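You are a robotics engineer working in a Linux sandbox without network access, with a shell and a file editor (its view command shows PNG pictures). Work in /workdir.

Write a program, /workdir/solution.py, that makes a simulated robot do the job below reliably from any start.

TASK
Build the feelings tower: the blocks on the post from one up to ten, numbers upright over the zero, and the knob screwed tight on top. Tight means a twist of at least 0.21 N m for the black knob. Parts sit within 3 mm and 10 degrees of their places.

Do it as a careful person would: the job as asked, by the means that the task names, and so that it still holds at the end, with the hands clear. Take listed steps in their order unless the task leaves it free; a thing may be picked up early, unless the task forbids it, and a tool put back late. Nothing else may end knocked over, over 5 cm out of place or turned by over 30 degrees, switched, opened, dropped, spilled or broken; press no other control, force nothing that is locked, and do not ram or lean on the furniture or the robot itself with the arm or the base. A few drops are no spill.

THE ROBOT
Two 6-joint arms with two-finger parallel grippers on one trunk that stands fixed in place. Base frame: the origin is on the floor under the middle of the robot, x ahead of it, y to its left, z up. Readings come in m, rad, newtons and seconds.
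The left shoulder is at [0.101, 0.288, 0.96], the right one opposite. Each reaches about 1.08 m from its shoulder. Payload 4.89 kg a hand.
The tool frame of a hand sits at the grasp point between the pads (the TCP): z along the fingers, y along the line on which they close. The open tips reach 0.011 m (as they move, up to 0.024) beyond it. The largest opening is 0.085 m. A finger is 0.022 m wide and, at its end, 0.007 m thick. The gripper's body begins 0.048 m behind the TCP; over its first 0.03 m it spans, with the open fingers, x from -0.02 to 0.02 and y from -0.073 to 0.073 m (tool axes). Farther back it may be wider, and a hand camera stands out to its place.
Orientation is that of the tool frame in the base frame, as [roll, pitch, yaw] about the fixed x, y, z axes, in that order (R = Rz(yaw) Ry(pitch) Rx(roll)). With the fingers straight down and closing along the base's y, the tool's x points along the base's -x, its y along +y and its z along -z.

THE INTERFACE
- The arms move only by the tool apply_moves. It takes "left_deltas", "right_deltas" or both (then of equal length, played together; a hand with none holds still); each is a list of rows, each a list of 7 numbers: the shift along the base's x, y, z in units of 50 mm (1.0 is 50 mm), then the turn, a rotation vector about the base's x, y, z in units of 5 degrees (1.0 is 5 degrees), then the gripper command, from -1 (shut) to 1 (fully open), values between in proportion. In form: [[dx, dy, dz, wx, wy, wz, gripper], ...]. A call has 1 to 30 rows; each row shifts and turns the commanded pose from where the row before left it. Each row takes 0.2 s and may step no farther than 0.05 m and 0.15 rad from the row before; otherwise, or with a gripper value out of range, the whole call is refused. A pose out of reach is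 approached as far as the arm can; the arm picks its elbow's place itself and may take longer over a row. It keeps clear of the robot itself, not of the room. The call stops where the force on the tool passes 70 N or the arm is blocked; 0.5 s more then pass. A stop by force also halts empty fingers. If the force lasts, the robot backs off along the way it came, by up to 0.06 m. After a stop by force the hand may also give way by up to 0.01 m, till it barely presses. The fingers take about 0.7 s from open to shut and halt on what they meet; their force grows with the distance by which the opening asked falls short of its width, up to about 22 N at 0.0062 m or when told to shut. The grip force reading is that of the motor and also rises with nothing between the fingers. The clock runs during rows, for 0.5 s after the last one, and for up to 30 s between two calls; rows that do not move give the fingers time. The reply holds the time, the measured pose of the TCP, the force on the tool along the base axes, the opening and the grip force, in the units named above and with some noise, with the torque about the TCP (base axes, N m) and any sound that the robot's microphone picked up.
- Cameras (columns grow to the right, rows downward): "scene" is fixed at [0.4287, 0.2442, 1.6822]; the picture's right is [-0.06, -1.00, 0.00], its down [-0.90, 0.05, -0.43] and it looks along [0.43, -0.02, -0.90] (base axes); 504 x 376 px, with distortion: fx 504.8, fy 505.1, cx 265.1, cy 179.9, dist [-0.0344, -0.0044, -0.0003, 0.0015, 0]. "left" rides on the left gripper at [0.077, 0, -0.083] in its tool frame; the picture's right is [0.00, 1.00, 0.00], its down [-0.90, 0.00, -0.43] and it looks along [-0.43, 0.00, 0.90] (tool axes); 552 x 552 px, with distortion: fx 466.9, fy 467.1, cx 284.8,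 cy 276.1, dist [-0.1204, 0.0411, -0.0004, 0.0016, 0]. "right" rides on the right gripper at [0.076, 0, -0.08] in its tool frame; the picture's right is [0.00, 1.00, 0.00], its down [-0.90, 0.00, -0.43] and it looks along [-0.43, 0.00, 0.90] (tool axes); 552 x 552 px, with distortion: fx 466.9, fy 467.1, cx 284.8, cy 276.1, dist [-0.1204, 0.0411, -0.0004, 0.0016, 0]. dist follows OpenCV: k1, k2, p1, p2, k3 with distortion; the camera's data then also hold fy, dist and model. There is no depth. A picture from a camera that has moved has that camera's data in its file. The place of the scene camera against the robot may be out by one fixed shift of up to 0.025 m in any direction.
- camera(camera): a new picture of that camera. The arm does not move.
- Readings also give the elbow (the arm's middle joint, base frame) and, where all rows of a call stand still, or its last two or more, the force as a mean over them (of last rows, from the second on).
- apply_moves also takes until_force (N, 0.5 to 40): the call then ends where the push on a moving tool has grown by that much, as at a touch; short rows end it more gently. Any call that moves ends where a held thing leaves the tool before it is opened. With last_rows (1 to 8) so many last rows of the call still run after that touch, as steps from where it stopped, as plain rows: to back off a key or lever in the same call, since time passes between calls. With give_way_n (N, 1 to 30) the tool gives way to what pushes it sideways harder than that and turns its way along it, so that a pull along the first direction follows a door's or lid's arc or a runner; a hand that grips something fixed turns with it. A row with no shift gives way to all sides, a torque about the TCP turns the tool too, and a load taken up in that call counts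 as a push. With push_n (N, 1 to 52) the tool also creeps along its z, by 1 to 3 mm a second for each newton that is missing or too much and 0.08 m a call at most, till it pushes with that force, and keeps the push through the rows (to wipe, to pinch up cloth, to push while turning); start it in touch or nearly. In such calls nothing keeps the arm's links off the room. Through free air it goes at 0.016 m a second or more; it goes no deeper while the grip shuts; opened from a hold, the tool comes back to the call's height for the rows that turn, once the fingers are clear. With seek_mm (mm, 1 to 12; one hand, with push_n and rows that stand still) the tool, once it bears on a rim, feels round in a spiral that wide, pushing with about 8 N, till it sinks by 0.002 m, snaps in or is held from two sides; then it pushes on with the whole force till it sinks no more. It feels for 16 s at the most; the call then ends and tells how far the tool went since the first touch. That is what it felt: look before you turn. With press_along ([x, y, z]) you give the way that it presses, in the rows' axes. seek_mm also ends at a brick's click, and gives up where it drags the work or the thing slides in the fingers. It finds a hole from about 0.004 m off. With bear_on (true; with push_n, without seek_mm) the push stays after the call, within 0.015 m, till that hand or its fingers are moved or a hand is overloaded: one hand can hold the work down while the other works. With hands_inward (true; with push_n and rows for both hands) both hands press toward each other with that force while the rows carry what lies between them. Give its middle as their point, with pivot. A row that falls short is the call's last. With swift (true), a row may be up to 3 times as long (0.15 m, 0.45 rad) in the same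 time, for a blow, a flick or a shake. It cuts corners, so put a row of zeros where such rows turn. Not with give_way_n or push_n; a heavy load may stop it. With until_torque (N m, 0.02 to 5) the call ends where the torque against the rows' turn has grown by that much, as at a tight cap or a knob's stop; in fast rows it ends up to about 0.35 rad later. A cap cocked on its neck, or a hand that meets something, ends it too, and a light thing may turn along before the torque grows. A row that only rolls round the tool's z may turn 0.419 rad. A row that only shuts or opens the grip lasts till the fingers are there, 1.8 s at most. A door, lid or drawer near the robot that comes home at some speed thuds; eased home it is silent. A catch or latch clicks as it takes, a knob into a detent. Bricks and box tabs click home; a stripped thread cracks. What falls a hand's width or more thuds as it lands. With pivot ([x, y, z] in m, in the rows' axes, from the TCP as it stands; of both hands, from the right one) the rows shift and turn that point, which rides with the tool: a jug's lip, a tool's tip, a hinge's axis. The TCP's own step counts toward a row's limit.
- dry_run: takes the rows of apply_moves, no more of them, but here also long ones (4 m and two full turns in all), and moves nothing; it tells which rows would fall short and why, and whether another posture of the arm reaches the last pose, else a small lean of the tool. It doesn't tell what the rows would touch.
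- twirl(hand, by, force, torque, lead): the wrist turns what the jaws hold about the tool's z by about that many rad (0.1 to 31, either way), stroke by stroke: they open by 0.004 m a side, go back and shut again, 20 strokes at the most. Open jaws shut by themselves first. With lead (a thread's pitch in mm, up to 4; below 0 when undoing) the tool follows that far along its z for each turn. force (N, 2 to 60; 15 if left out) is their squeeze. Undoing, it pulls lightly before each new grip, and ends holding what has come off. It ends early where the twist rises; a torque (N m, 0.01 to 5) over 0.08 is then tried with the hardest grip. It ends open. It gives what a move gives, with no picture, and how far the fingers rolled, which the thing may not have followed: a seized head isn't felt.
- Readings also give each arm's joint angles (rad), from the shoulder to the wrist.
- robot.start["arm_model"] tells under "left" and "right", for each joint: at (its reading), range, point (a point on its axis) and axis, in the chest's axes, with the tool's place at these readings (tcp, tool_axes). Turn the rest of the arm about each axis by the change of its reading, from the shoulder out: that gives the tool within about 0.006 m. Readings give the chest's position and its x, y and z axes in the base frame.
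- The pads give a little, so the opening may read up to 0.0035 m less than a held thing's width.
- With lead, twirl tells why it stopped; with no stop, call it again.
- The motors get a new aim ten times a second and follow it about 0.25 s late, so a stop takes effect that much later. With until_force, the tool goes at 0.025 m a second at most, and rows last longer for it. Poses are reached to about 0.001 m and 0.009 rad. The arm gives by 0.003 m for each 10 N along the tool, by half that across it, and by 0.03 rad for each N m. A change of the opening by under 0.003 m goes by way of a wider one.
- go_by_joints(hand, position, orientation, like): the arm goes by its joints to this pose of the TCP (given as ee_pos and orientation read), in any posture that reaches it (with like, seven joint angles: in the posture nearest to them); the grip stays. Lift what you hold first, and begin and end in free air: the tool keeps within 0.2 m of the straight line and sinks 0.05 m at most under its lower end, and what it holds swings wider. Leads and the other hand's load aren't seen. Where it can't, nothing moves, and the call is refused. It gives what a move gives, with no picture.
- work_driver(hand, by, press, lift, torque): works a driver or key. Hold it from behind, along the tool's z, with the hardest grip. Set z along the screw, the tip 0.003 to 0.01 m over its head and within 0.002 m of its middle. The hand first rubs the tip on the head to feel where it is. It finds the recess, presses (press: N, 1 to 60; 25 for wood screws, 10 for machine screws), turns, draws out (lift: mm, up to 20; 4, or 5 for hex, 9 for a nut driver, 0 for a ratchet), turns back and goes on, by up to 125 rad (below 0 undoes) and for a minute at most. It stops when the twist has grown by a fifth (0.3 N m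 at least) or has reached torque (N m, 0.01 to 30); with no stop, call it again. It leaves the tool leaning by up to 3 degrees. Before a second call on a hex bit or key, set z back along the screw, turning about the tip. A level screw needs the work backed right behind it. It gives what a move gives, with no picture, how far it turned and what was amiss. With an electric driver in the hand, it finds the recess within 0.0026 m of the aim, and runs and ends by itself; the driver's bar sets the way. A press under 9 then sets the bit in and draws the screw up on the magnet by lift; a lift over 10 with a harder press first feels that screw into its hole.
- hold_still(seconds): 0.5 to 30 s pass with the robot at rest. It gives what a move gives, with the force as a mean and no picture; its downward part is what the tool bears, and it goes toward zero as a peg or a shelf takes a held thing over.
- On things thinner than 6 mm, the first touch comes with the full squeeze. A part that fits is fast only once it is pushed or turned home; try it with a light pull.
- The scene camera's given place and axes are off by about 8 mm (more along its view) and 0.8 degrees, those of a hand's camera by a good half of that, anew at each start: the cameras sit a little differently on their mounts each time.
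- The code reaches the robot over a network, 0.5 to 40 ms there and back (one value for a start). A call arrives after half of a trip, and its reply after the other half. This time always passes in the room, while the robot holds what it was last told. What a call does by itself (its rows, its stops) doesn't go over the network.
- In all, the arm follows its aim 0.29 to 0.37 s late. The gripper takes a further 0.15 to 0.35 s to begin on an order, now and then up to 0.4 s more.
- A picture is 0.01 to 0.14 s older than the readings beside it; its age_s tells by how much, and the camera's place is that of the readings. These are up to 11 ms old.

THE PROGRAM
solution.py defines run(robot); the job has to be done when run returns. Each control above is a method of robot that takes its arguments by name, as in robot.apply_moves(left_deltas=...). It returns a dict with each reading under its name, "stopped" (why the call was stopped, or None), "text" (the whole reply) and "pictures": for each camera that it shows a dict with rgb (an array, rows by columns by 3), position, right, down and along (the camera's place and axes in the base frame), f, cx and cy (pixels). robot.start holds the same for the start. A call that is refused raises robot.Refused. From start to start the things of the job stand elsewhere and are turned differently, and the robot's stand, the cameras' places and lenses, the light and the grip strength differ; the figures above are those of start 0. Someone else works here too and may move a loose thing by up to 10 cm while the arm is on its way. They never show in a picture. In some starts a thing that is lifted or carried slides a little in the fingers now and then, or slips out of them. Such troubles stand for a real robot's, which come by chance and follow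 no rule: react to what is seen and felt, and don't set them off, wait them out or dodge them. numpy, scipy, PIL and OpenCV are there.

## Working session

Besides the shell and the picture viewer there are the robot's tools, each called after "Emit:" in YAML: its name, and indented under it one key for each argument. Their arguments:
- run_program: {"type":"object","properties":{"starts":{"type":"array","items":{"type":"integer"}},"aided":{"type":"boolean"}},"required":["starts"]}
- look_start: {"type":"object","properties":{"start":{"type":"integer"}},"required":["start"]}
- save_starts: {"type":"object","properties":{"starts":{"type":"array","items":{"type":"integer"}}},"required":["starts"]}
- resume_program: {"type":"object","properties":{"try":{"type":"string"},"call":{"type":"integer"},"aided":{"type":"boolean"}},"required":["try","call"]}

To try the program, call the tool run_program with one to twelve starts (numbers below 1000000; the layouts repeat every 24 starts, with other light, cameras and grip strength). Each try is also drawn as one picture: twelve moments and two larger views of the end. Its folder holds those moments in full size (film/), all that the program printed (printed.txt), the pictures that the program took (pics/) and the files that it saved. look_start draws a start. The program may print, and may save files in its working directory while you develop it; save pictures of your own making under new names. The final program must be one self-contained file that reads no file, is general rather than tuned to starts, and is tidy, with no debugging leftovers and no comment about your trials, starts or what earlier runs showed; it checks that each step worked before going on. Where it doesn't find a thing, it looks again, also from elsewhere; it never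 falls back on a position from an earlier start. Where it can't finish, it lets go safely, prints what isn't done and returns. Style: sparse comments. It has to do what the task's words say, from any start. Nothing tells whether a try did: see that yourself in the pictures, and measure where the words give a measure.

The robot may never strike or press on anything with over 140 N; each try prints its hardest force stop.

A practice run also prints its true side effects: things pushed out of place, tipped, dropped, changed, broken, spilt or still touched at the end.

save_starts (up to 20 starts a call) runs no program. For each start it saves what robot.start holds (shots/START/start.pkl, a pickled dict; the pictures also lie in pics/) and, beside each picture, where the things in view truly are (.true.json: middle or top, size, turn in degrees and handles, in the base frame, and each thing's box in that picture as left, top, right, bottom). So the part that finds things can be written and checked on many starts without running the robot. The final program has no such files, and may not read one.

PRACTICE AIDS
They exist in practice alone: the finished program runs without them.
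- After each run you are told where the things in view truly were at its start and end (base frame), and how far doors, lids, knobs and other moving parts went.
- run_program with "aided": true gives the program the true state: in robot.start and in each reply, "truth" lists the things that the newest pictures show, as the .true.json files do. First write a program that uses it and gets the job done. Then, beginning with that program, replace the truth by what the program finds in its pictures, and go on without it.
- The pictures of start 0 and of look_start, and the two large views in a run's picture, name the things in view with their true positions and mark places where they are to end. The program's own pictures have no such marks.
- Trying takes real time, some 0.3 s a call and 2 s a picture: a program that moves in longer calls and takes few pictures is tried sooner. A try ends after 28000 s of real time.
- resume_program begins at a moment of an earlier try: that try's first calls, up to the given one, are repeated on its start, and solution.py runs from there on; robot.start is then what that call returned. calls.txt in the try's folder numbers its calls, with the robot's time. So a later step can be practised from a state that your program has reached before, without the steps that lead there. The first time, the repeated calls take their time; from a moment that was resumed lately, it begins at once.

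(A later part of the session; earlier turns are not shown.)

```bash
cd /workdir; cat src/c_plan.py src/d_hand.py | head -c 29500
```

```text
# ---------------------------------------------------------------- planning
# A pose is (x, y, z, azimuth, tilt, lean): the fingers tilt from straight down toward the
# azimuth, and without lean they close along a level line.

UPPER_ARM, FOREARM, WRIST_SIDE, WRIST_LINK, HAND_LENGTH = 0.425, 0.392, 0.134, 0.100, 0.242
STRETCH_LIMIT, ROLL_LIMIT = 0.812, 163 * DEG
CAMERA_PLACE, CAMERA_ALONG = np.array([0.077, 0, -0.083]), np.array([-0.43, 0, 0.9])
METRIC = np.array([1, 1, 1, 0.12, 0.25, 0.25])
MOUNTING_TILTS = np.array([38, 35, 43]) * DEG
OTHER_TILTS = np.array([0, 8, -8, 16, -16, 24, -24, 31, -31, 40, -40, 50, -50]) * DEG
AWKWARD_TILTS = np.r_[OTHER_TILTS, np.array([45, -56, -61]) * DEG]
WIDEST, FINGER_ROOM, LOOK_HEIGHT = 0.085, 0.016, 0.06


def tool_axes(poses):
    angles = np.asarray(poses)[..., 3:]
    (cos, level, even), (sin, tilt, lean) = np.moveaxis([np.cos(angles), np.sin(angles)], -1, 1)
    x = np.stack([-cos * level, -sin * level, -tilt], -1)
    y = np.stack([-sin, cos, 0 * cos], -1)
    z = np.stack([cos * tilt, sin * tilt, -level], -1)
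    even, lean = even[..., None], lean[..., None]
    return np.stack([x, even * y + lean * z, even * z - lean * y], -1)


def aimed(azimuth, tilt):
    return tool_axes([0, 0, 0, azimuth, tilt, 0])


def shifted(poses, shift):
    return poses + np.r_[shift, 0, 0, 0]


def raised(poses, height):
    return shifted(poses, height * UP)


def withdrawn(pose):
    return shifted(pose, -0.075 * tool_axes(pose)[:, 2])


def stood_back(pose):
    return shifted(pose, -(0.09 if pose[4] > 0.2 else 0.03) * heading(pose[3]))


def between(start, end, step):
    count = int(np.linalg.norm((end - start) * METRIC) / step) + 2
    return start + np.linspace(0, 1, count)[:, None] * (end - start)


def tip_reach(opening):
    """How far the fingertips stand beyond the TCP."""
    return np.sqrt(0.0572 ** 2 - (opening / 2 - 0.0049) ** 2) - 0.0325


def hand_balls(opening):
    """The gripper and its camera as rows of (x, y, z, radius) in tool axes."""
    tip, pad = tip_reach(opening), opening / 2
    knuckle = min(0.045 + 0.32 * pad, 0.055)
    half = [(x, pad + 0.004, tip - 0.004, 0.0045) for x in (-0.007, 0.007)]
    half += [(x, pad + 0.006, tip - back, 0.0075) for x in (-0.005, 0.005) for back in (0.014, 0.026)]
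    half += [(0, pad + 0.007, tip - 0.04, 0.011), (0, pad + 0.017, tip - 0.05, 0.015),
             (0, (pad + 0.017 + knuckle) / 2, tip / 2 - 0.064, 0.016), (0, knuckle, -0.078, 0.016),
             (0, 0.022, -0.07, 0.024), (0.079, 0.006, -0.092, 0.013), (0.085, 0.006, -0.104, 0.013),
             (-0.05, 0.008, -0.092, 0.009)]
    middle = [(0, 0, -0.07, 0.024), (0.055, 0, -0.105, 0.018), (-0.036, 0, -0.1, 0.023)]
    middle += [(0, 0, z, 0.041) for z in (-0.11, -0.135, -0.16, -0.19)]
    return np.vstack([half, np.array(half) * [1, -1, 1, 1], middle])


class Arm:
    def __init__(self, start, hand):
        self.side = 1 if hand == "left" else -1
        self.swell = 0.0
        self.base = (np.array(start["chest position"])
                     + np.array(start["arm_model"][hand]["point"][0]) @ np.array(start["chest axes"]))

    def bearing(self, points):
        """The azimuth of the arm's plane when its wrist is at these points."""
        x, y = points[..., 0] - self.base[0], points[..., 1] - self.base[1]
        return np.arctan2(y, x) + self.side * np.arcsin(WRIST_SIDE / np.maximum(np.hypot(x, y), 0.2))

    def unwound(self, poses):
        """The poses with their azimuths within the wrist's range."""
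        poses = np.array(poses, float)
        bearing = self.bearing(poses[..., :3] - HAND_LENGTH * tool_axes(poses)[..., 2])
        poses[..., 3] = bearing + wrap(poses[..., 3] - bearing)
        return poses

    def pose_of(self, position, axes):
        angles = [np.arctan2(-axes[..., 1, 0], -axes[..., 0, 0]), np.arcsin(-axes[..., 2, 0]),
                  np.arctan2(-axes[..., 2, 1], -axes[..., 2, 2])]
        return self.unwound(np.concatenate([position, np.stack(angles, -1)], -1))

    def balls(self, poses, hand):
        """Centres and radii of balls that cover hand and arm, and which poses are in reach."""
        axes = tool_axes(poses)
        along = axes[..., 2]
        wrist = poses[:, :3] - HAND_LENGTH * along
        bearing = self.bearing(wrist)
        ahead = np.stack([np.cos(bearing), np.sin(bearing), 0 * bearing], 1)
        left = np.cross(UP, ahead)
        link = np.cross(along, left)
        link /= np.linalg.norm(link, axis=1, keepdims=True)
        knee, out = wrist - WRIST_LINK * link, self.side * left
        end = knee + WRIST_SIDE * out
        far, high = ((end - self.base) * ahead).sum(1), end[:, 2] - self.base[2]
        stretch = np.hypot(far, high)
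        bend = (UPPER_ARM ** 2 + stretch ** 2 - FOREARM ** 2) / (2 * UPPER_ARM * stretch)
        slope = np.arctan2(high, far) + np.arccos(np.clip(bend, -1, 1))
        elbow = self.base + UPPER_ARM * (np.cos(slope)[:, None] * ahead + np.sin(slope)[:, None] * UP)
        caps = [wrist - 0.02 * along, knee - 0.02 * link, end + 0.02 * out]
        joints = [wrist + 0.01 * along, *(knee + k * link for k in (0.005, 0.035, 0.065)),
                  *(end - k * out for k in (0.106, 0.076, 0.046))]
        forearm = [end + k * (elbow - end) - 0.007 * out for k in (0, 0.1, 0.2, 0.3, 0.4, 0.52, 0.66, 0.82, 1)]
        centres = np.hstack([poses[:, None, :3] + hand[:, :3] @ axes.transpose(0, 2, 1),
                             np.stack(caps + joints + forearm, 1)])
        radii = np.r_[hand[:, 3], np.repeat([0.049, 0.043, 0.061], [len(caps), len(joints), len(forearm)]) + self.swell]
        reached = ((stretch < STRETCH_LIMIT) & (far > 0.2) & (along[:, 2] < -0.4)
                   & (np.abs(poses[:, 3] - bearing) < ROLL_LIMIT))
        return centres, radii, reached


class Hold:
    """Where a part sits in the hand once the pads have squared it up."""

    def __init__(self, part, position, axes):
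        self.part = part.at((part.centre - position) @ axes, axes.T @ part.axes)
        self.width, square = 2 * KNOB_RADIUS, 1.0
        if part.is_block:
            index = np.abs(self.part.axes[1]).argmax()
            across = self.part.axes[:, index] * np.sign(self.part.axes[1, index])
            self.part.axes = Rotation.align_vectors([[0, 1, 0]], [across])[0].as_matrix() @ self.part.axes
            self.width, square = 2 * part.half[index], min(across[1], 1.0)
        self.span = (self.width + 0.022 * np.sqrt(1 - square ** 2)) / square
        self.opening = min(self.span + FINGER_ROOM, WIDEST)

    def placed(self, pose):
        axes = tool_axes(pose)
        return self.part.at(pose[:3] + axes @ self.part.centre, axes @ self.part.axes)

    def balls(self):
        grid = np.array(list(itertools.product((-1, 0, 1), (-1, 0, 1), (0,))))
        return np.c_[self.part.to_base(grid * (self.part.half - 0.007)), np.full(9, 0.009)]

    def pose_for(self, face, centre, azimuth):
        """The pose that puts the part's centre there, with that face (own axes) on top."""
        up = self.part.axes @ face
        tilt = np.arctan2(-up[0], -up[2])
        return np.r_[centre - aimed(azimuth, tilt) @ self.part.centre, azimuth, tilt, 0]


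class Scene:
    """What is known of the table."""

    def __init__(self):
        self.table = 0.73
        self.loose = {}
        self.stacked = 0
        self.unseen = []
        self.stand = self.speaker = self.sheet = self.wall = None

    def seat(self, name):
        """The part at its place in the tower."""
        height = STUD_TOP if name == "knob" else BASE_TOP + BLOCK_HEIGHT * (name - 0.5)
        return Part(name).at([*self.stand.centre[:2], self.table + height], self.stand.axes)

    def post(self):
        centre = [*self.stand.centre[:2], self.table + (BASE_TOP + STUD_TOP) / 2]
        return Box(centre, self.stand.axes, (POST_WIDTH, POST_WIDTH, STUD_TOP - BASE_TOP))

    def tower(self):
        return [self.post(), *map(self.seat, range(1, self.stacked + 1))] if self.stand else []

    def perches(self, name):
        """Where a part may stay that was let go over the post: at its seat or caught on top."""
        if name == "stand":
            return []
        seat = self.seat(name)
        height = POST_TOP + seat.half[2] if seat.is_block else STUD_TOP + THREAD_TRAVEL
        return [seat, seat.at([*seat.centre[:2], self.table + height])]

    def lies_flat(self, part):
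        return abs(part.centre[2] - self.table - part.rise()) < 0.002 and np.abs(part.axes[2]).max() > 0.999

    def has_place_for(self, part):
        """Whether the part can be where it seems to be."""
        solid = [box for box in (self.sheet, self.speaker, part.name != "stand" and self.stand) if box]
        return (part.centre[0] > 0.58 and part.centre[1] < self.wall
                and part.centre[2] - part.rise() > self.table - 0.003
                and all(box.distance(part.centre) > 0.004 for box in solid))

    def things(self, with_tower=True):
        """Everything that can hide a part."""
        return [box for box in (*self.loose.values(), self.stand, self.speaker, *self.tower() * with_tower) if box]

    def obstacles(self, without=None):
        """Pairs of a box and the distance to keep from it."""
        def upright(x, y, height):
            return Box([np.mean(x), np.mean(y), self.table], np.eye(3), (np.ptp(x), np.ptp(y), 2 * height))

        pairs = [(part, 0.003) for name, part in self.loose.items() if name != without]
        pairs += [(box, 0.0 if i else 0.004) for i, box in enumerate(self.tower())]
        pairs += [(self.stand, 0.001), (self.sheet, 0.006), *((box, 0.0) for box in self.unseen)]
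        if self.wall:
            door_handle = Box([0.425, self.wall, 1.01], np.eye(3), (0.19, 0.084, 0.15))
            pairs += [(upright((-1, 2), (self.wall + 0.005, 2), 2), 0.012), (door_handle, 0.008)]
        if self.speaker:
            # The sound desk: speaker, decks and speaker in a row, their card behind, the plugs in front.
            x, y, _ = self.speaker.centre
            pairs += [(self.speaker, 0.005), (upright((x - 0.035, x + 0.055), (-1, y - 0.05), 0.08), 0.01),
                      (upright((x - 0.035, x + 0.055), (-1, y - 0.4), SPEAKER_SIZE[2]), 0.005),
                      (leaning_card([x + 0.133, y - 0.3, self.table], 0), 0.006),
                      (upright((x - 0.186, x - 0.1), (-1, y + 0.017), 0.016), 0.003),
                      (upright((x - 0.22, x), (-1, y - 0.058), 0.016), 0.003)]
        return [pair for pair in pairs if pair[0]]

    def grid(self, xs, right, left, step):
        """Points of the table from right of the speaker's middle to left short of the wall."""
        ys = np.arange(self.speaker.centre[1] + right, self.wall - left, step)
        return np.array(list(itertools.product(np.arange(*xs, step), ys, [self.table + 0.01])))


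class Planner:
    """Plans for one arm in the scene as it is now, leaving out the part that is being handled."""

    def __init__(self, scene, arm, without=None, other_arm=None):
        self.scene, self.arm, self.other_arm = scene, arm, other_arm
        boxes, self.margins = zip(*scene.obstacles(without))
        self.halves = np.array([box.half for box in boxes])
        self.turns = np.hstack([box.axes for box in boxes])
        self.middles = np.array([box.centre @ box.axes for box in boxes])

    def distance(self, points):
        """From each point to the nearest obstacle, less its margin."""
        over = np.abs((points @ self.turns).reshape(points.shape[:-1] + (-1, 3)) - self.middles) - self.halves
        outside = np.maximum(over, 0)
        apart = np.sqrt((outside * outside).sum(-1)) + np.minimum(over.max(-1), 0)
        return (apart - self.margins).min(-1)

    def room(self, poses, opening, hold=None, floor=-0.012):
        """The clearance to spare at each pose, below zero where it cannot be taken."""
        hand = hand_balls(opening)
        if hold:
            hand = np.vstack([hand, hold.balls()])
        centres, radii, reached = self.arm.balls(np.atleast_2d(poses), hand)
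        room = np.full(len(reached), -1.0)
        for done in range(0, reached.sum(), 60):
            i = np.flatnonzero(reached)[done:done + 60]
            height = centres[i, :, 2] - self.scene.table
            apart = np.minimum(self.distance(centres[i]), height - np.where(radii > 0.01, max(floor, 0.004), floor))
            if self.other_arm:
                to_arm = cdist(centres[i].reshape(-1, 3), self.other_arm[0]) - self.other_arm[1] - 0.015
                apart = np.minimum(apart, to_arm.min(1).reshape(apart.shape))
            room[i] = (apart - radii).min(1)
        return room

    def column_room(self, poses, opening, height=LOOK_HEIGHT):
        """The clearance on the way down to each pose from that height above it."""
        columns = np.concatenate([raised(poses, h) for h in np.linspace(0, height, 4)])
        return self.room(columns, opening).reshape(4, -1).min(0)

    def route(self, start, goal, opening, hold=None):
        """Corners of a short free path, or None."""
        ends = np.array([start, goal])
        tight = self.room(ends, opening, hold, 0.012) - 0.001
        if tight[1] < -0.5:
            return None
        tight = tight.clip(min=-0.02)

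        def free(poses):
            apart = np.linalg.norm((poses[:, None] - ends) * METRIC, axis=2)
            wanted = np.maximum((tight + slope * apart).min(1), np.minimum(0.3 * apart.min(1) - 0.02, 0))
            wanted = wanted.clip(max=0.025 if slope > 0.1 else 0.012)
            return (self.room(poses, opening, hold, 0.012) > wanted) | (apart[:, 0] < 0.015)

        for slope, count in ((0.2, 80), (0.05, 200), (0.0, 400)):
            if free(between(start, goal, 0.012)).all():
                return [goal]
            nodes = self._waypoints(start, goal, count)
            nodes = np.vstack([ends, nodes[free(nodes)]])
            apart = cdist(nodes * METRIC, nodes * METRIC)
            queue, paths = [(0.0, 0.0, 0, 0)], {}
            for _ in range(6 * count):
                if not queue:
                    break
                _, length, node, parent = heapq.heappop(queue)
                if node in paths or (node and not free(between(nodes[parent], nodes[node], 0.012)).all()):
                    continue
                paths[node] = paths[parent] + [nodes[node]] if node else []
                if node == 1:
                    return paths[node]
                for other in np.r_[1, np.argsort(apart[node] + 0.6 * apart[1])[:25]]:
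                    so_far = length + apart[node, other] + 0.02
                    heapq.heappush(queue, (so_far + 1.3 * apart[other, 1], so_far, other, node))
        return None

    def _waypoints(self, start, goal, count):
        top = self.scene.table + STUD_TOP + 0.06
        near = [raised(shifted(end, -back * tool_axes(end)[:, 2]), lift) for end in (start, goal)
                for back in (0, 0.05, 0.1) for lift in (0.01, 0.06, max(top - end[2], 0.03))]
        loose = start + RANDOM.uniform(size=(count, 6)) * (goal - start)
        loose += RANDOM.normal(size=(count, 6)) * [0.06, 0.06, 0, 0.4, 0.2, 0]
        loose[:, 2] = RANDOM.uniform(min(start[2], goal[2]), max(start[2], goal[2], top) + 0.05, count)
        return np.vstack([near, loose])

    def view(self, start, points, weights, opening, hold=None, earlier=()):
        """A free pose from which the camera sees most of the points, or None."""
        count = 500
        targets = points[RANDOM.choice(len(points), count, p=weights / weights.sum())]
        poses = np.zeros((count, 6))
        poses[:, 3] = self.arm.bearing(targets) + RANDOM.uniform(-150, 150, count) * DEG
        poses[:, 4] = RANDOM.uniform(-35, 30, count) * DEG
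        axes = tool_axes(poses)
        ray = CAMERA_ALONG + RANDOM.uniform([-0.1, -0.25, 0], [0.3, 0.25, 0], (count, 3))
        sight = CAMERA_PLACE + ray * RANDOM.uniform(0.2, 0.4, (count, 1))
        poses[:, :3] = targets - np.einsum("nij,nj->ni", axes, sight)
        free = self.room(poses, opening, hold, 0.03) > 0.02
        tall = [box for box in (self.scene.speaker, self.scene.sheet, *self.scene.tower()) if box]
        best = (0.0, None)
        for pose, turned in list(zip(poses[free], axes[free]))[:120]:
            eye = pose[:3] + turned @ CAMERA_PLACE
            local = (points - eye) @ turned
            depth = local @ CAMERA_ALONG
            down = local @ np.cross(CAMERA_ALONG, [0, 1, 0])
            seen = ((np.abs(local[:, 1]) < 0.46 * depth) & (down > -0.46 * depth)
                    & (down < (0.0 if hold else 0.15) * depth) & (depth < 0.45))
            for box in tall:
                seen[seen] = ~box.hides(eye, points[seen], 0.006)
            value = weights @ seen / weights.sum() * (1 - 0.4 * np.linalg.norm((pose - start) * METRIC))
            value *= min([1.0] + [0.3 + 6 * np.linalg.norm(eye - other) for other in earlier])
            best = max(best, (value, pose), key=first)
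        return best[1]

    def closing_lines(self, part):
        """The lines along which the fingers can close squarely on the part."""
        if part.is_block:
            lines = [axis for axis in part.axes.T if abs(axis[2]) < 0.65]
        elif abs(part.axes[2, 2]) > 0.9:
            lines = [heading(self.arm.bearing(part.centre) + angle) for angle in np.arange(0, 180, 15) * DEG]
        else:
            lines = [unit(np.cross(UP, part.axes[:, 2]))]
        return [sign * line for line in lines for sign in (1, -1)]

    def grasp_poses(self, part, line, tilts, slides):
        """Poses that close along the line, the fingertips at the part's centre or deeper where there is room."""
        level = unit(np.cross(line, UP))
        down = np.cross(line, level)
        along = np.cos(tilts)[:, None] * down + np.sin(tilts)[:, None] * level
        axes = np.stack([np.cross(line, along), np.broadcast_to(line, along.shape), along], -1)
        hold = Hold(part, part.centre, axes[0])
        spare = part.rise() - 0.002 - np.abs(axes[:, 2, :2]) @ [0.011, hold.opening / 2 + 0.007]
        deepest = 0.0 if part.axes[2, 2] < 0.9 else 0.008 if part.is_block else 0.0055
        depth = np.minimum(spare / -along[:, 2], deepest) - tip_reach(min(hold.width, WIDEST))
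        poses = self.arm.pose_of(part.centre + depth[:, None] * along, axes)
        return np.concatenate([shifted(poses, slide * level) for slide in slides]), hold

    def grasps(self, part, tilts, skews=(0.0,), slides=(0.0,)):
        """Free grasps of a lying part as (pose, hold), the easiest first."""
        found = []
        for line, skew in itertools.product(self.closing_lines(part), skews):
            poses, hold = self.grasp_poses(part, yawed(skew) @ line, np.array(tilts), slides)
            if hold.span < WIDEST - 0.008:
                rooms = self.column_room(poses, hold.opening)
                ease = (np.abs(poses[:, 3] - self.arm.bearing(part.centre)) + 3 * np.abs(poses[:, 4] - tilts[0])
                        + 5 * abs(skew) + 100 * np.abs(slides).repeat(len(tilts)))
                found += zip((rooms.clip(max=0.012) - 0.002 * ease)[rooms > 0], poses[rooms > 0])
        found.sort(key=first, reverse=True)
        return [(pose, Hold(part, pose[:3], tool_axes(pose))) for _, pose in found[:40]]

    def mounting(self, hold):
        """The poses that seat the held part in the tower and that hold it over the post, or None."""
        seat = self.scene.seat(hold.part.name)
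        if abs(hold.part.axes[1, 2]) > 0.3:
            return None
        closing = seat.axes @ hold.part.axes[1]
        azimuth = np.arctan2(-closing[0], closing[1]) if seat.is_block else self.arm.bearing(seat.centre)
        pose = self.arm.unwound(hold.pose_for(UP, seat.centre, azimuth))
        if not (25 * DEG < pose[4] < 55 * DEG if seat.is_block else abs(pose[4]) < 3 * DEG):
            return None
        hover = raised(pose, self.scene.table + STUD_TOP + 0.008 + seat.half[2] - seat.centre[2])
        poses = [between(stood_back(hover), hover, 0.03)]
        if seat.is_block:
            poses += [between(pose, hover, 0.03), between(pose, withdrawn(pose), 0.03)]
        return (pose, hover) if self.room(np.vstack(poses), hold.opening).min() > -0.001 else None

    def direct_grasp(self, part):
        """The best grasp with which the part can go straight into the tower, or None."""
        if part.axes[2, 2] < 0.9:
            return None
        grasps = self.grasps(part, MOUNTING_TILTS if part.is_block else [0.0])
        return next((grasp for grasp in grasps if self.mounting(grasp[1])), None)

    def best_grasp(self, part):
        """A grasp that leads to the tower, at once or by way of laying the part down anew."""
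        direct = self.direct_grasp(part)
        if direct:
            return direct
        grasps = self.grasps(part, OTHER_TILTS)
        if not grasps and part.is_block:
            grasps = self.grasps(part, AWKWARD_TILTS, np.arange(-21, 22, 7) * DEG, (0.0, -0.008, 0.008))
        if part.axes[2, 2] > 0.9:
            grasps = grasps[:8]
        plan = grasps and self.laying([hold for _, hold in grasps], part.centre)
        return grasps[plan[0]] if plan else None

    def spots(self, part, near):
        """Places on the table where the part can lie in any turn, the nearest first."""
        spots = self.scene.grid((0.67, 0.92), 0.1, 0.09, 0.02)
        room = self.distance(spots) - np.linalg.norm(part.half)
        cost = np.linalg.norm(spots[:, :2] - near[:2], axis=1) - 2 * np.minimum(room, 0.035)
        chosen = []
        for i in np.argsort(cost):
            if room[i] > 0.008 and all(np.linalg.norm(spots[i] - other) > 0.045 for other in chosen):
                chosen.append(spots[i])
        return chosen

    def laying(self, holds, near):
        """(Index of a hold, pose) that lays the part down a step nearer to the tower, or None.

        Best is face up and ready for a direct grasp; next, on its side with its face to the arm."""
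        part, middle, ready = holds[0].part, np.array([0.7, self.scene.stand.centre[1]]), {}
        for aim, spots in (("ready", self.spots(part, near)[:16]), ("facing", self.spots(part, middle)[:8]),
                           ("any", self.spots(part, middle))):
            for spot, (index, hold) in itertools.product(spots, enumerate(holds)):
                for pose in self._laying_poses(hold, spot, aim):
                    laid = hold.placed(pose)
                    key = (*spot, round(laid.yaw / DEG) * part.is_block)
                    if aim == "ready" and key not in ready:
                        ready[key] = self.direct_grasp(laid)
                    if (aim == "any" or aim == "ready" and ready[key]
                            or aim == "facing" and laid.axes[:, 2] @ heading(self.arm.bearing(spot)) < -0.9):
                        return index, pose
        return None

    def _laying_poses(self, hold, spot, aim):
        across = hold.part.axes[1]
        side = np.cross(np.eye(3)[np.abs(across).argmax()] if hold.part.is_block else across, UP)
        sides = [sign * side / np.linalg.norm(side) for sign in (1, -1)] if abs(across[2]) < 0.3 else []
        if aim == "any" and not sides:
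            sides = [sign * axis for axis in np.eye(3)[:2] for sign in (1, -1)]
        upright = -hold.part.axes[2, 2] > np.cos(54 * DEG)
        faces = {"ready": [UP], "facing": [] if upright else sides, "any": [UP, *sides, -UP]}[aim]
        for face in faces:
            up = hold.part.axes @ face
            if abs(up[1]) < 0.3 and -up[2] > np.cos(64 * DEG):
                centre = np.r_[spot[:2], self.scene.table + (hold.part.shape @ face).max()]
                offsets = sorted(np.arange(-160, 161, 20) * DEG, key=abs)
                poses = self.arm.unwound([hold.pose_for(face, centre, self.arm.bearing(spot) + k) for k in offsets])
                yield from poses[self.column_room(poses, hold.opening) > 0.004]

    def shifts(self, part):
        """Straight moves that take a cornered part to where it can be grasped, the best first."""
        options = []
        for length, angle in itertools.product((0.04, 0.06, 0.08, 0.1, 0.13), np.arange(0, 360, 15) * DEG):
            shift = length * heading(angle)
            moved = part.at(part.centre + shift)
            swept = np.array([part.to_base(part.shape) + k * shift for k in (0.1, 0.4, 0.7, 1)])
            gaps = self.distance(swept)
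            if moved.centre[0] > 0.66 and gaps.min() > min(gaps[0].min(), 0.004) - 0.001:
                turned = [moved.at(moved.centre, yawed(a * DEG) @ part.axes) for a in (-15, 0, 15)]
                ways = [len(self.grasps(other, OTHER_TILTS)) for other in turned]
                options += [(min(*ways, 3) + 0.1 * min(sum(ways), 12) - 15 * length, shift)] * any(ways)
        return [shift for _, shift in sorted(options, key=first, reverse=True)]

    def stroke(self, part, shift, on_top):
        """(Room, start, end) of the roomiest stroke with which the shut fingers shift the part.

        They push it from behind, or draw it by its top."""
        way = unit(shift)
        corners = np.array([(x, y, tip_reach(0)) for x in (-0.009, 0.009) for y in (-0.004, 0.004)])
        behind = part.centre - ((part.shape @ part.axes.T @ way).max() + 0.016) * way
        middle = part.centre + (part.rise() - 0.002) * UP if on_top else behind + (0.007 - part.rise()) * UP
        limits = np.array([160 * DEG, 62 * DEG, (10 if on_top else 50) * DEG, 0.009, 0.009])
        with_part = self if on_top else Planner(self.scene, self.arm, None, self.other_arm)
        stroke = shift if on_top else shift + 0.008 * way
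        tries = RANDOM.uniform(-1, 1, (2500, 5))
        for spread in (0.2, 0.15, 0.1, 0.07, 0.05, 0.03, 0):
            values = tries * limits
            poses = np.c_[middle + values[:, 3:] @ [way, np.cross(UP, way)], values[:, :3]]
            poses[:, 3] += self.arm.bearing(part.centre)
            tips = corners @ tool_axes(poses).transpose(0, 2, 1)
            poses[:, :3] -= tips[np.arange(len(tips)), tips[..., 2].argmin(1)]
            room = with_part.room(poses, 0.0)
            order = np.argsort(-room)[:200]
            for move in (0.025 * UP, stroke / 2, stroke, stroke + 0.025 * UP):
                room[order] = np.minimum(room[order], self.room(shifted(poses[order], move), 0.0))
            value = room.clip(max=0.008) - 0.0006 * np.abs(tries[:, 1:]).sum(1)
            order = order[np.argsort(-value[order])[:20]]
            near = tries[order].repeat(12, 0) + RANDOM.normal(0, spread, (240, 5)) * [0.4, 1, 1, 3, 3]
            tries = np.vstack([tries[order], near.clip(-1, 1)])
        return room[order[0]], poses[order[0]], shifted(poses[order[0]], stroke)


# ---------------------------------------------------------------- moving

class Hand:
    """One arm of the robot. Every move starts from the measured pose, so errors do not add up."""

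    def __init__(self, robot, name):
        self.robot, self.name = robot, name
        self.arm = Arm(robot.start, name)
        self.reply = robot.start
        self.opening = WIDEST
        self.hold = None
        self.leant = False

    def read(self, key):
        return np.array(self.reply[f"{self.name}_{key}"])

    @property
    def pose(self):
        return self.arm.pose_of(self.read("ee_pos"), Rotation.from_euler("xyz", self.read("orientation")).as_matrix())

    @property
    def width(self):
        return float(self.read("grip_width"))

    def balls(self):
        centres, radii, _ = self.arm.balls(self.pose[None], hand_balls(self.width))
        return centres[0, radii > 0.01], radii[radii > 0.01]

    def fingers(self):
        pose, axes = self.pose, tool_axes(self.pose)
        return [Box(pose[:3] + axes @ [0, side * (self.width / 2 + 0.016), tip_reach(self.width) - 0.048],
                    axes, (0.03, 0.032, 0.1)) for side in (-1, 1)]

    def fingertips(self):
        pose, axes = self.pose, tool_axes(self.pose)
        return [Box(pose[:3] + axes @ [0, side * (self.width / 2 + 0.004), tip_reach(self.width)], axes, [0.008] * 3)
                for side in (-1, 1)]

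    def row(self, start=None, end=None):
        grip = np.clip(2 * self.opening / WIDEST - 1, -1, 1)
        if start is None:
            return [0.0] * 6 + [float(grip)]
        twist = turn_of(tool_axes(end) @ tool_axes(start).T)
        return np.r_[(end - start)[:3] / 0.05, twist / (5 * DEG), grip].tolist()

    def play(self, rows, **options):
        """Runs the rows; tells whether they ran to their end."""
        for done in range(0, len(rows), 30):
            self.reply = self.robot.apply_moves(**{f"{self.name}_deltas": rows[done:done + 30]}, **options)
            self.leant |= "leant on" in self.reply["text"]
            if self.hold and self.width < self.hold.width - 0.008:
                raise Slipped(self.hold.part)
            if self.reply["stopped"]:
                return False
        return True

    def move(self, *corners, step=0.04, **options):
        rows, here, self.leant = [], self.pose, False
        for corner in corners:
            change = corner - here
            count = int(max(np.linalg.norm(change[:3]) / step, np.abs(change[3:]).sum() / 0.135)) + 1
            path = here + np.linspace(0, 1, count + 1)[:, None] * change
            rows += [self.row(*pair) for pair in zip(path, path[1:])] + [self.row()]
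            here = corner
        return self.play(rows, **options)

 
```

```bash
cd /workdir; cat src/c_plan.py src/d_hand.py | tail -c +29501
```

```text
   def back_off(self, corners):
        """Goes back to the corner of the path that the hand passed last."""
        off = [np.linalg.norm((between(*leg, 0.01) - self.pose) * METRIC, axis=1).min()
               for leg in zip(corners, corners[1:])]
        self.move(corners[np.argmin(off)])

    def feel(self, goal, force):
        """Moves slowly till the goal or a touch; tells whether it touched."""
        return not self.move(goal, step=0.01, until_force=force)

    def settle(self, goal, tolerance=0.0006):
        for _ in range(3):
            if np.linalg.norm((goal - self.pose) * [1, 1, 0.5, 0.04, 0.04, 0.04]) > tolerance:
                self.move(goal)

    def grip(self, opening):
        self.opening = opening
        self.play([self.row()])

    def force(self):
        self.play([self.row()] * 3)
        return self.read("mean force")

    def twirl(self, angle, torque):
        """Turns the knob on its thread; tells whether the twist rose to the torque."""
        lead = float(1000 * THREAD_LEAD * np.sign(angle))
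        self.reply = self.robot.twirl(hand=self.name, by=angle, force=15, torque=torque, lead=lead)
        self.opening = self.width
        return "torque asked for" in (self.reply["stopped"] or "")
```

```bash
cd /workdir; head -n 300 src/e_job.py
```

```text
# ---------------------------------------------------------------- the job

BLOCKS = range(1, 11)
LEFT_REST, RIGHT_REST = np.array([(0.62, 0.35, 1.1, 0, 0, 0), (0.48, -0.33, 1.1, 0, 0, 0)])
SURVEY = np.array([(0.70, 0.35, 1.08, 0, 0, 0), (0.80, 0.34, 1.03, 90, 0, 0), (0.80, 0.03, 1.03, 90, 0, 0),
                   (0.74, 0.00, 1.07, 0, 0, 0), (0.68, 0.17, 1.00, 0, 25, 0),
                   (0.80, 0.20, 1.03, -90, 10, 0)]) * [1, 1, 1, DEG, DEG, DEG]
STARTING_TORQUE, TIGHT_TORQUE, UNHELD_TORQUE = 0.15, 0.34, 0.24


class Job:
    """The left hand does the work and the looking; the right one helps out."""

    def __init__(self, robot):
        self.robot = robot
        self.hand, self.helper = Hand(robot, "left"), Hand(robot, "right")
        self.scene = Scene()
        self.mount, self.gain = np.zeros(6), np.ones(3)
        self.tracks = {}
        self.unmoved = set()
        self.doubted = set()
        self.pictures = {}
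        self.last_seen = {}
        self.latest = None
        self.knob_fell = False
        self.tight = False

    def planner(self, without=None, hand=None):
        hand, other = (self.helper, self.hand) if hand is self.helper else (self.hand, self.helper)
        return Planner(self.scene, hand.arm, without, other.balls())

    def travel(self, goal, opening=None, hand=None):
        """Takes a hand to the goal by a free path."""
        hand = hand or self.hand
        if opening is not None:
            hand.opening = opening
        for _ in range(3):
            start = hand.pose
            path = self.planner(hand=hand).route(start, goal, hand.hold.width if hand.hold else hand.opening, hand.hold)
            if path is None:
                raise Retry("there is no free path")
            ended = hand.move(*path, step=0.03 if hand.hold else 0.04)
            if hand.leant:
                hand.arm.swell += 0.005
                hand.back_off([start, *path])
            elif ended and np.linalg.norm(hand.pose[:3] - goal[:3]) < 0.01:
                return
        raise Retry("the hand did not get there")

    # ------------------------------------------------------------ looking

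    def snap(self):
        hand = self.hand
        data = self.robot.camera(camera=hand.name)["pictures"][hand.name]
        held = [hand.hold.placed(hand.pose)] if hand.hold else []
        self.latest = Picture(data, self.mount, self.gain, hand.fingers() + held)
        return self.latest

    def look(self):
        """Takes a picture and notes which of the parts are no longer where they were."""
        picture = self.snap()
        for part in filter(None, (*self.scene.loose.values(), self.scene.stand)):
            sighting = Sighting(part, picture, 4, self.scene.things())
            if sighting.in_view > 0.7 and sighting.expected > 20 and len(sighting.points) < 0.25 * sighting.expected:
                self.doubted.add(part.name)
        for name in self.doubted - {"knob", "stand"}:
            self.detect(name, [picture])
        return picture

    def known(self, name):
        return self.scene.stand if name == "stand" else self.scene.loose.get(name)

    def note(self, part, pictures):
        """Takes a part's new place into the scene."""
        if part.name == "stand":
            self.scene.stand = part
        else:
            self.scene.loose[part.name] = part
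        self.last_seen[part.name] = part.centre
        self.pictures[part.name] = list(pictures)
        self.doubted.discard(part.name)
        self.unmoved.discard(part.name)

    def others(self, name):
        """What may hide the part."""
        things = self.scene.things(name != "stand" or name not in self.doubted)
        return [box for box in things if box is not self.known(name)]

    def fitted(self, parts, pictures, freedom=ON_TABLE, reaches=(8, 4, 2)):
        """Fits each of the guesses to the pictures: (share, how much of it they show, part), the best first."""
        found = []
        for part in filter(self.scene.has_place_for, parts):
            share, sightings = fit(part, pictures, freedom, reaches, self.others(part.name))
            views = sum(sighting.in_view for sighting in sightings)
            if views > 0.55 and self.scene.has_place_for(part):
                found.append((share, views, part))
        return sorted(found, key=lambda result: -result[0] - 0.05 * min(result[1], 3))

    def detect(self, name, pictures):
        """Looks for the part lying flat on the table in these pictures and notes it; tells whether it was found."""
        parts = [part for picture in pictures for part in guesses(name, picture, self.scene.table)]
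        for share, views, part in self.fitted(parts, pictures):
            if share > 0.58 and views > 1.3 if name == "knob" else share > 0.66:
                self.note(part, pictures)
                return True
        return False

    def survey(self):
        """Looks the table over, calibrates the hand's camera on the parts and finds the room."""
        scene, pictures = self.scene, []
        self.helper.move(RIGHT_REST)
        for shift in ([0, 0, 0], [-0.06, 0, 0.07]):
            for pose in shifted(SURVEY, shift):
                self.hand.move(pose, pose)
                pictures.append(self.snap())
            self.gain = white_gain([picture.raw for picture in pictures])
            for picture in pictures:
                picture.balance(self.gain)
            tracks = list(filter(None, (track_of(name, pictures, scene.table) for name in (*BLOCKS, "stand"))))
            if len(tracks) >= 4:
                break
        else:
            raise GiveUp("too few of the tower's parts are in sight")
        scene.table = calibrate(self.mount, scene.table, tracks)
        scene.wall, scene.sheet = find_wall(pictures, scene.table), find_sheet(pictures, scene.table)
        scene.speaker = find_speaker(pictures, scene.table)
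        for part, _ in tracks:
            self.note(part, pictures)
        for reach in (3, 2):
            for part, kept in tracks:
                sightings = [Sighting(part, picture, reach, scene.things()) for picture in pictures]
                kept[:] = [s for s in sightings if s.in_view > 0.3 and s.hits(part) > 0.5 * s.expected]
            scene.table = calibrate(self.mount, scene.table, tracks)
        self.tracks = {part.name: (part.at(part.centre), sightings) for part, sightings in tracks}
        self.unmoved = set(self.tracks) - {"stand"}
        for name in ("stand", *BLOCKS, "knob"):
            if not self.known(name) and not self.detect(name, pictures):
                self.doubted.add(name)

    def recalibrate(self, name, picture):
        """Adds a close view of a block that still lies as in the survey to the calibration."""
        scene, (surveyed, sightings) = self.scene, self.tracks[name]
        part = surveyed.at(surveyed.centre)
        share, close = fit(part, [picture], reaches=(6, 3, 2), others=self.others(name))
        if share > 0.7 and part.offset(surveyed) < 0.0015:
            sightings += close
            rise = calibrate(self.mount, scene.table, list(self.tracks.values())) - scene.table
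            scene.table += rise
            for part in (*scene.loose.values(), scene.stand):
                part.centre[2] += rise

    def view(self, points, weights, pictures):
        """Moves to a view of the points other than those of the pictures and looks; None if there is none."""
        hand = self.hand
        opening = hand.hold.width if hand.hold else WIDEST
        pose = self.planner().view(hand.pose, points, weights, opening, hand.hold, [seen.eye for seen in pictures])
        if pose is None:
            return None
        self.travel(pose, None if hand.hold else WIDEST)
        return self.look()

    def view_part(self, part, pictures):
        return self.view(part.to_base(part.shape), np.ones(len(part.shape)), pictures)

    def search(self, name):
        """Looks from view to view, outward from where the part was last seen, till it is found."""
        scene, pictures, misses = self.scene, [], []
        scene.loose.pop(name, None)
        cells = scene.grid((0.6, 1.1), -0.15, 0.005, 0.025)
        cells = cells[(scene.sheet.distance(cells) > 0.01) & (scene.speaker.distance(cells) > 0.01)]
        cells = np.vstack([cells, *(part.to_base(CORNERS * part.half) for part in scene.perches(name))])
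        weights = np.exp(-np.linalg.norm(cells - self.last_seen.get(name, cells.mean(0)), axis=1) / 0.08)
        for attempt in range(16):
            picture = self.view(cells, weights, pictures) if attempt else self.look()
            if picture is None:
                continue
            pictures.append(picture)
            weights[picture.shows(cells, scene.things(), 30)] *= 0.2
            parts = guesses(name, picture, scene.table, any_side=True) + scene.perches(name)
            for share, _, part in self.fitted(parts, [picture])[:2]:
                if share > 0.25 and sum(np.linalg.norm(part.centre - miss) < 0.02 for miss in misses) < 2:
                    if self.examine(part, picture):
                        return
                    misses.append(part.centre)
        raise GiveUp(f"{Part(name)} is nowhere to be seen")

    def examine(self, guess, picture):
        """Looks at what may be the part from more sides and notes it in whatever pose it has, if it is."""
        name, table, pictures = guess.name, self.scene.table, [picture]
        sure, enough = (0.72, 0.55) if name == "knob" else (0.85, 0.66)
        found = []
        for _ in range(2):
            pictures += filter(None, [self.view_part(guess, pictures)])
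            parts = [guess.at(guess.centre), *guesses(name, pictures[-1], table, any_side=True)]
            found = [(share, part) for share, views, part in self.fitted(parts, pictures) if views > 1.3]
            if found and found[0][0] > sure:
                break
        else:
            if name != "stand":
                parts = [guess.at(guess.centre), *tumbled(guess, pictures, table)]
                results = self.fitted(parts, pictures, FREE, (16, 8, 4, 2))
                found += [(share - 0.08, part) for share, views, part in results if views > 1.3]
        share, part = max(found, key=first, default=(0.0, None))
        if share > enough:
            self.note(part, pictures)
        return share > enough

    def locate(self, name):
        """The part as it lies, with the side that carries its print made sure of."""
        if name in self.doubted:
            self.search(name)
        for _ in range(4):
            part, pictures = self.known(name), self.pictures[name]
            if name == "knob" or not pictures or read_print(part, pictures, self.scene.things()) > 0.45:
                break
            picture = self.view_part(part, pictures)
            if picture and not self.confirm(name, picture):
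                raise Retry(f"{part} is not where it was")
        return self.known(name)

    def confirm(self, name, picture):
        """Measures the part anew near its known place; tells whether it was there."""
        if name in self.unmoved:
            self.recalibrate(name, picture)
        old, others = self.known(name), self.others(name)
        earlier, freedom = ([], ON_TABLE) if self.scene.lies_flat(old) else (self.pictures[name][-3:], FREE)
        for reaches in ((6, 3, 2), (16, 8, 4, 2)):
            part = old.at(old.centre)
            fit(part, [*earlier, picture], freedom, reaches, others)
            sighting = Sighting(part, picture, 2, others)
            if sighting.in_view > 0.3 and sighting.hits(part) > (0.4 if name == "knob" else 0.6) * sighting.expected:
                self.note(part, self.pictures[name][-6:] * (part.offset(old) < 0.002) + [picture])
                return True
        self.doubted.add(name)
        return False

    def inspect(self):
        """Measures how the held part sits in the fingers; tells whether it was made out there."""
        hand = self.hand
        picture = self.look()
        pose, blockers, picture.blockers = hand.pose, picture.blockers, []
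        axes, expected = tool_axes(pose), hand.hold.placed(pose)
        freedom = np.c_[FREE[:, :3], np.r_[0, 0, 0, axes[:, 1]]] if expected.is_block else FREE[:, :3]
        enough = 0.62 if expected.is_block else 0.4
        tries = [(0, (14, 7, 3, 3)), (0, (40, 20, 10, 5, 3)), (0.4, (30, 15, 7, 3)), (-0.4, (30, 15, 7, 3))]
        share, best = 0.0, expected
        for pitch, reaches in tries[:4 if expected.is_block else 2]:
            if share < enough:
                part = expected.at(expected.centre, turn(pitch * axes[:, 1]) @ expected.axes)
                share, best = max((share, best), (fit(part, [picture], freedom, reaches)[0], part), key=first)
        seen = share > enough - 0.2
        if seen and best.is_block:
            turned = best.at(best.centre)
            best = turned if read_print(turned, [picture]) > 0.6 else best
        if seen:
            hand.hold = Hold(best, pose[:3], axes)
        picture.blockers = blockers[:-1] + [hand.hold.placed(pose)]
        return seen

    def seated(self, name):
        """Whether a look shows the block at its place in the tower, the right way round."""
        picture, seat, part = self.look(), self.scene.seat(name), self.scene.seat(name)
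        share, sightings = fit(part, [picture], FREE[:, [2, 5]], (8, 4, 3))
        if share < 0.4 or sightings[0].in_view < 0.4 or abs(part.centre[2] - seat.centre[2]) > 0.003:
            return False
        return read_print(part, [picture], [self.scene.post()]) < 0.6 or part.offset(seat) < 0.01

    # ------------------------------------------------------------ handling

    def approach(self, name, pose, opening):
        """Brings the open fingers over the grasp and looks closely; returns the corrected grasp."""
        hand, part = self.hand, self.known(name)
        before = part.at(part.centre)
        self.travel(raised(pose, LOOK_HEIGHT), opening)
        picture = self.look()
        if self.known(name) is part and not self.confirm(name, picture):
            self.detect(name, [picture])
        if name in self.doubted:
            raise Retry(f"{part} is not where it was")
        part = self.locate(name)
        turned = turn_of(part.axes @ before.axes.T) if part.is_block else np.cross(before.axes[:, 2], part.axes[:, 2])
        if np.linalg.norm(part.centre - before.centre) > 0.004 or np.linalg.norm(turned) > 6 * DEG:
            raise Retry(f"{part} lies otherwise than thought")
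        if np.linalg.norm(hand.pose[:3] - pose[:3]) > 1.2 * LOOK_HEIGHT:
            self.travel(raised(pose, LOOK_HEIGHT), opening)
        return hand.arm.pose_of(part.centre + turn(turned) @ (pose[:3] - before.centre), turn(turned) @ tool_axes(pose))

    def descend(self, name, pose):
        """Lowers the open fingers round the part, or comes up again from what is in their way."""
        hand, scene, part = self.hand, self.scene, self.known(name)
        hand.move(raised(pose, 0.028))
        stopped = hand.leant or hand.feel(pose, 6) and hand.pose[2] > pose[2] + 0.004
        if hand.leant:
            hand.arm.swell += 0.005
        elif not stopped:
            return hand.settle(pose, 0.0012)
        tips = hand.fingertips()
        hand.move(raised(pose, LOOK_HEIGHT))
```

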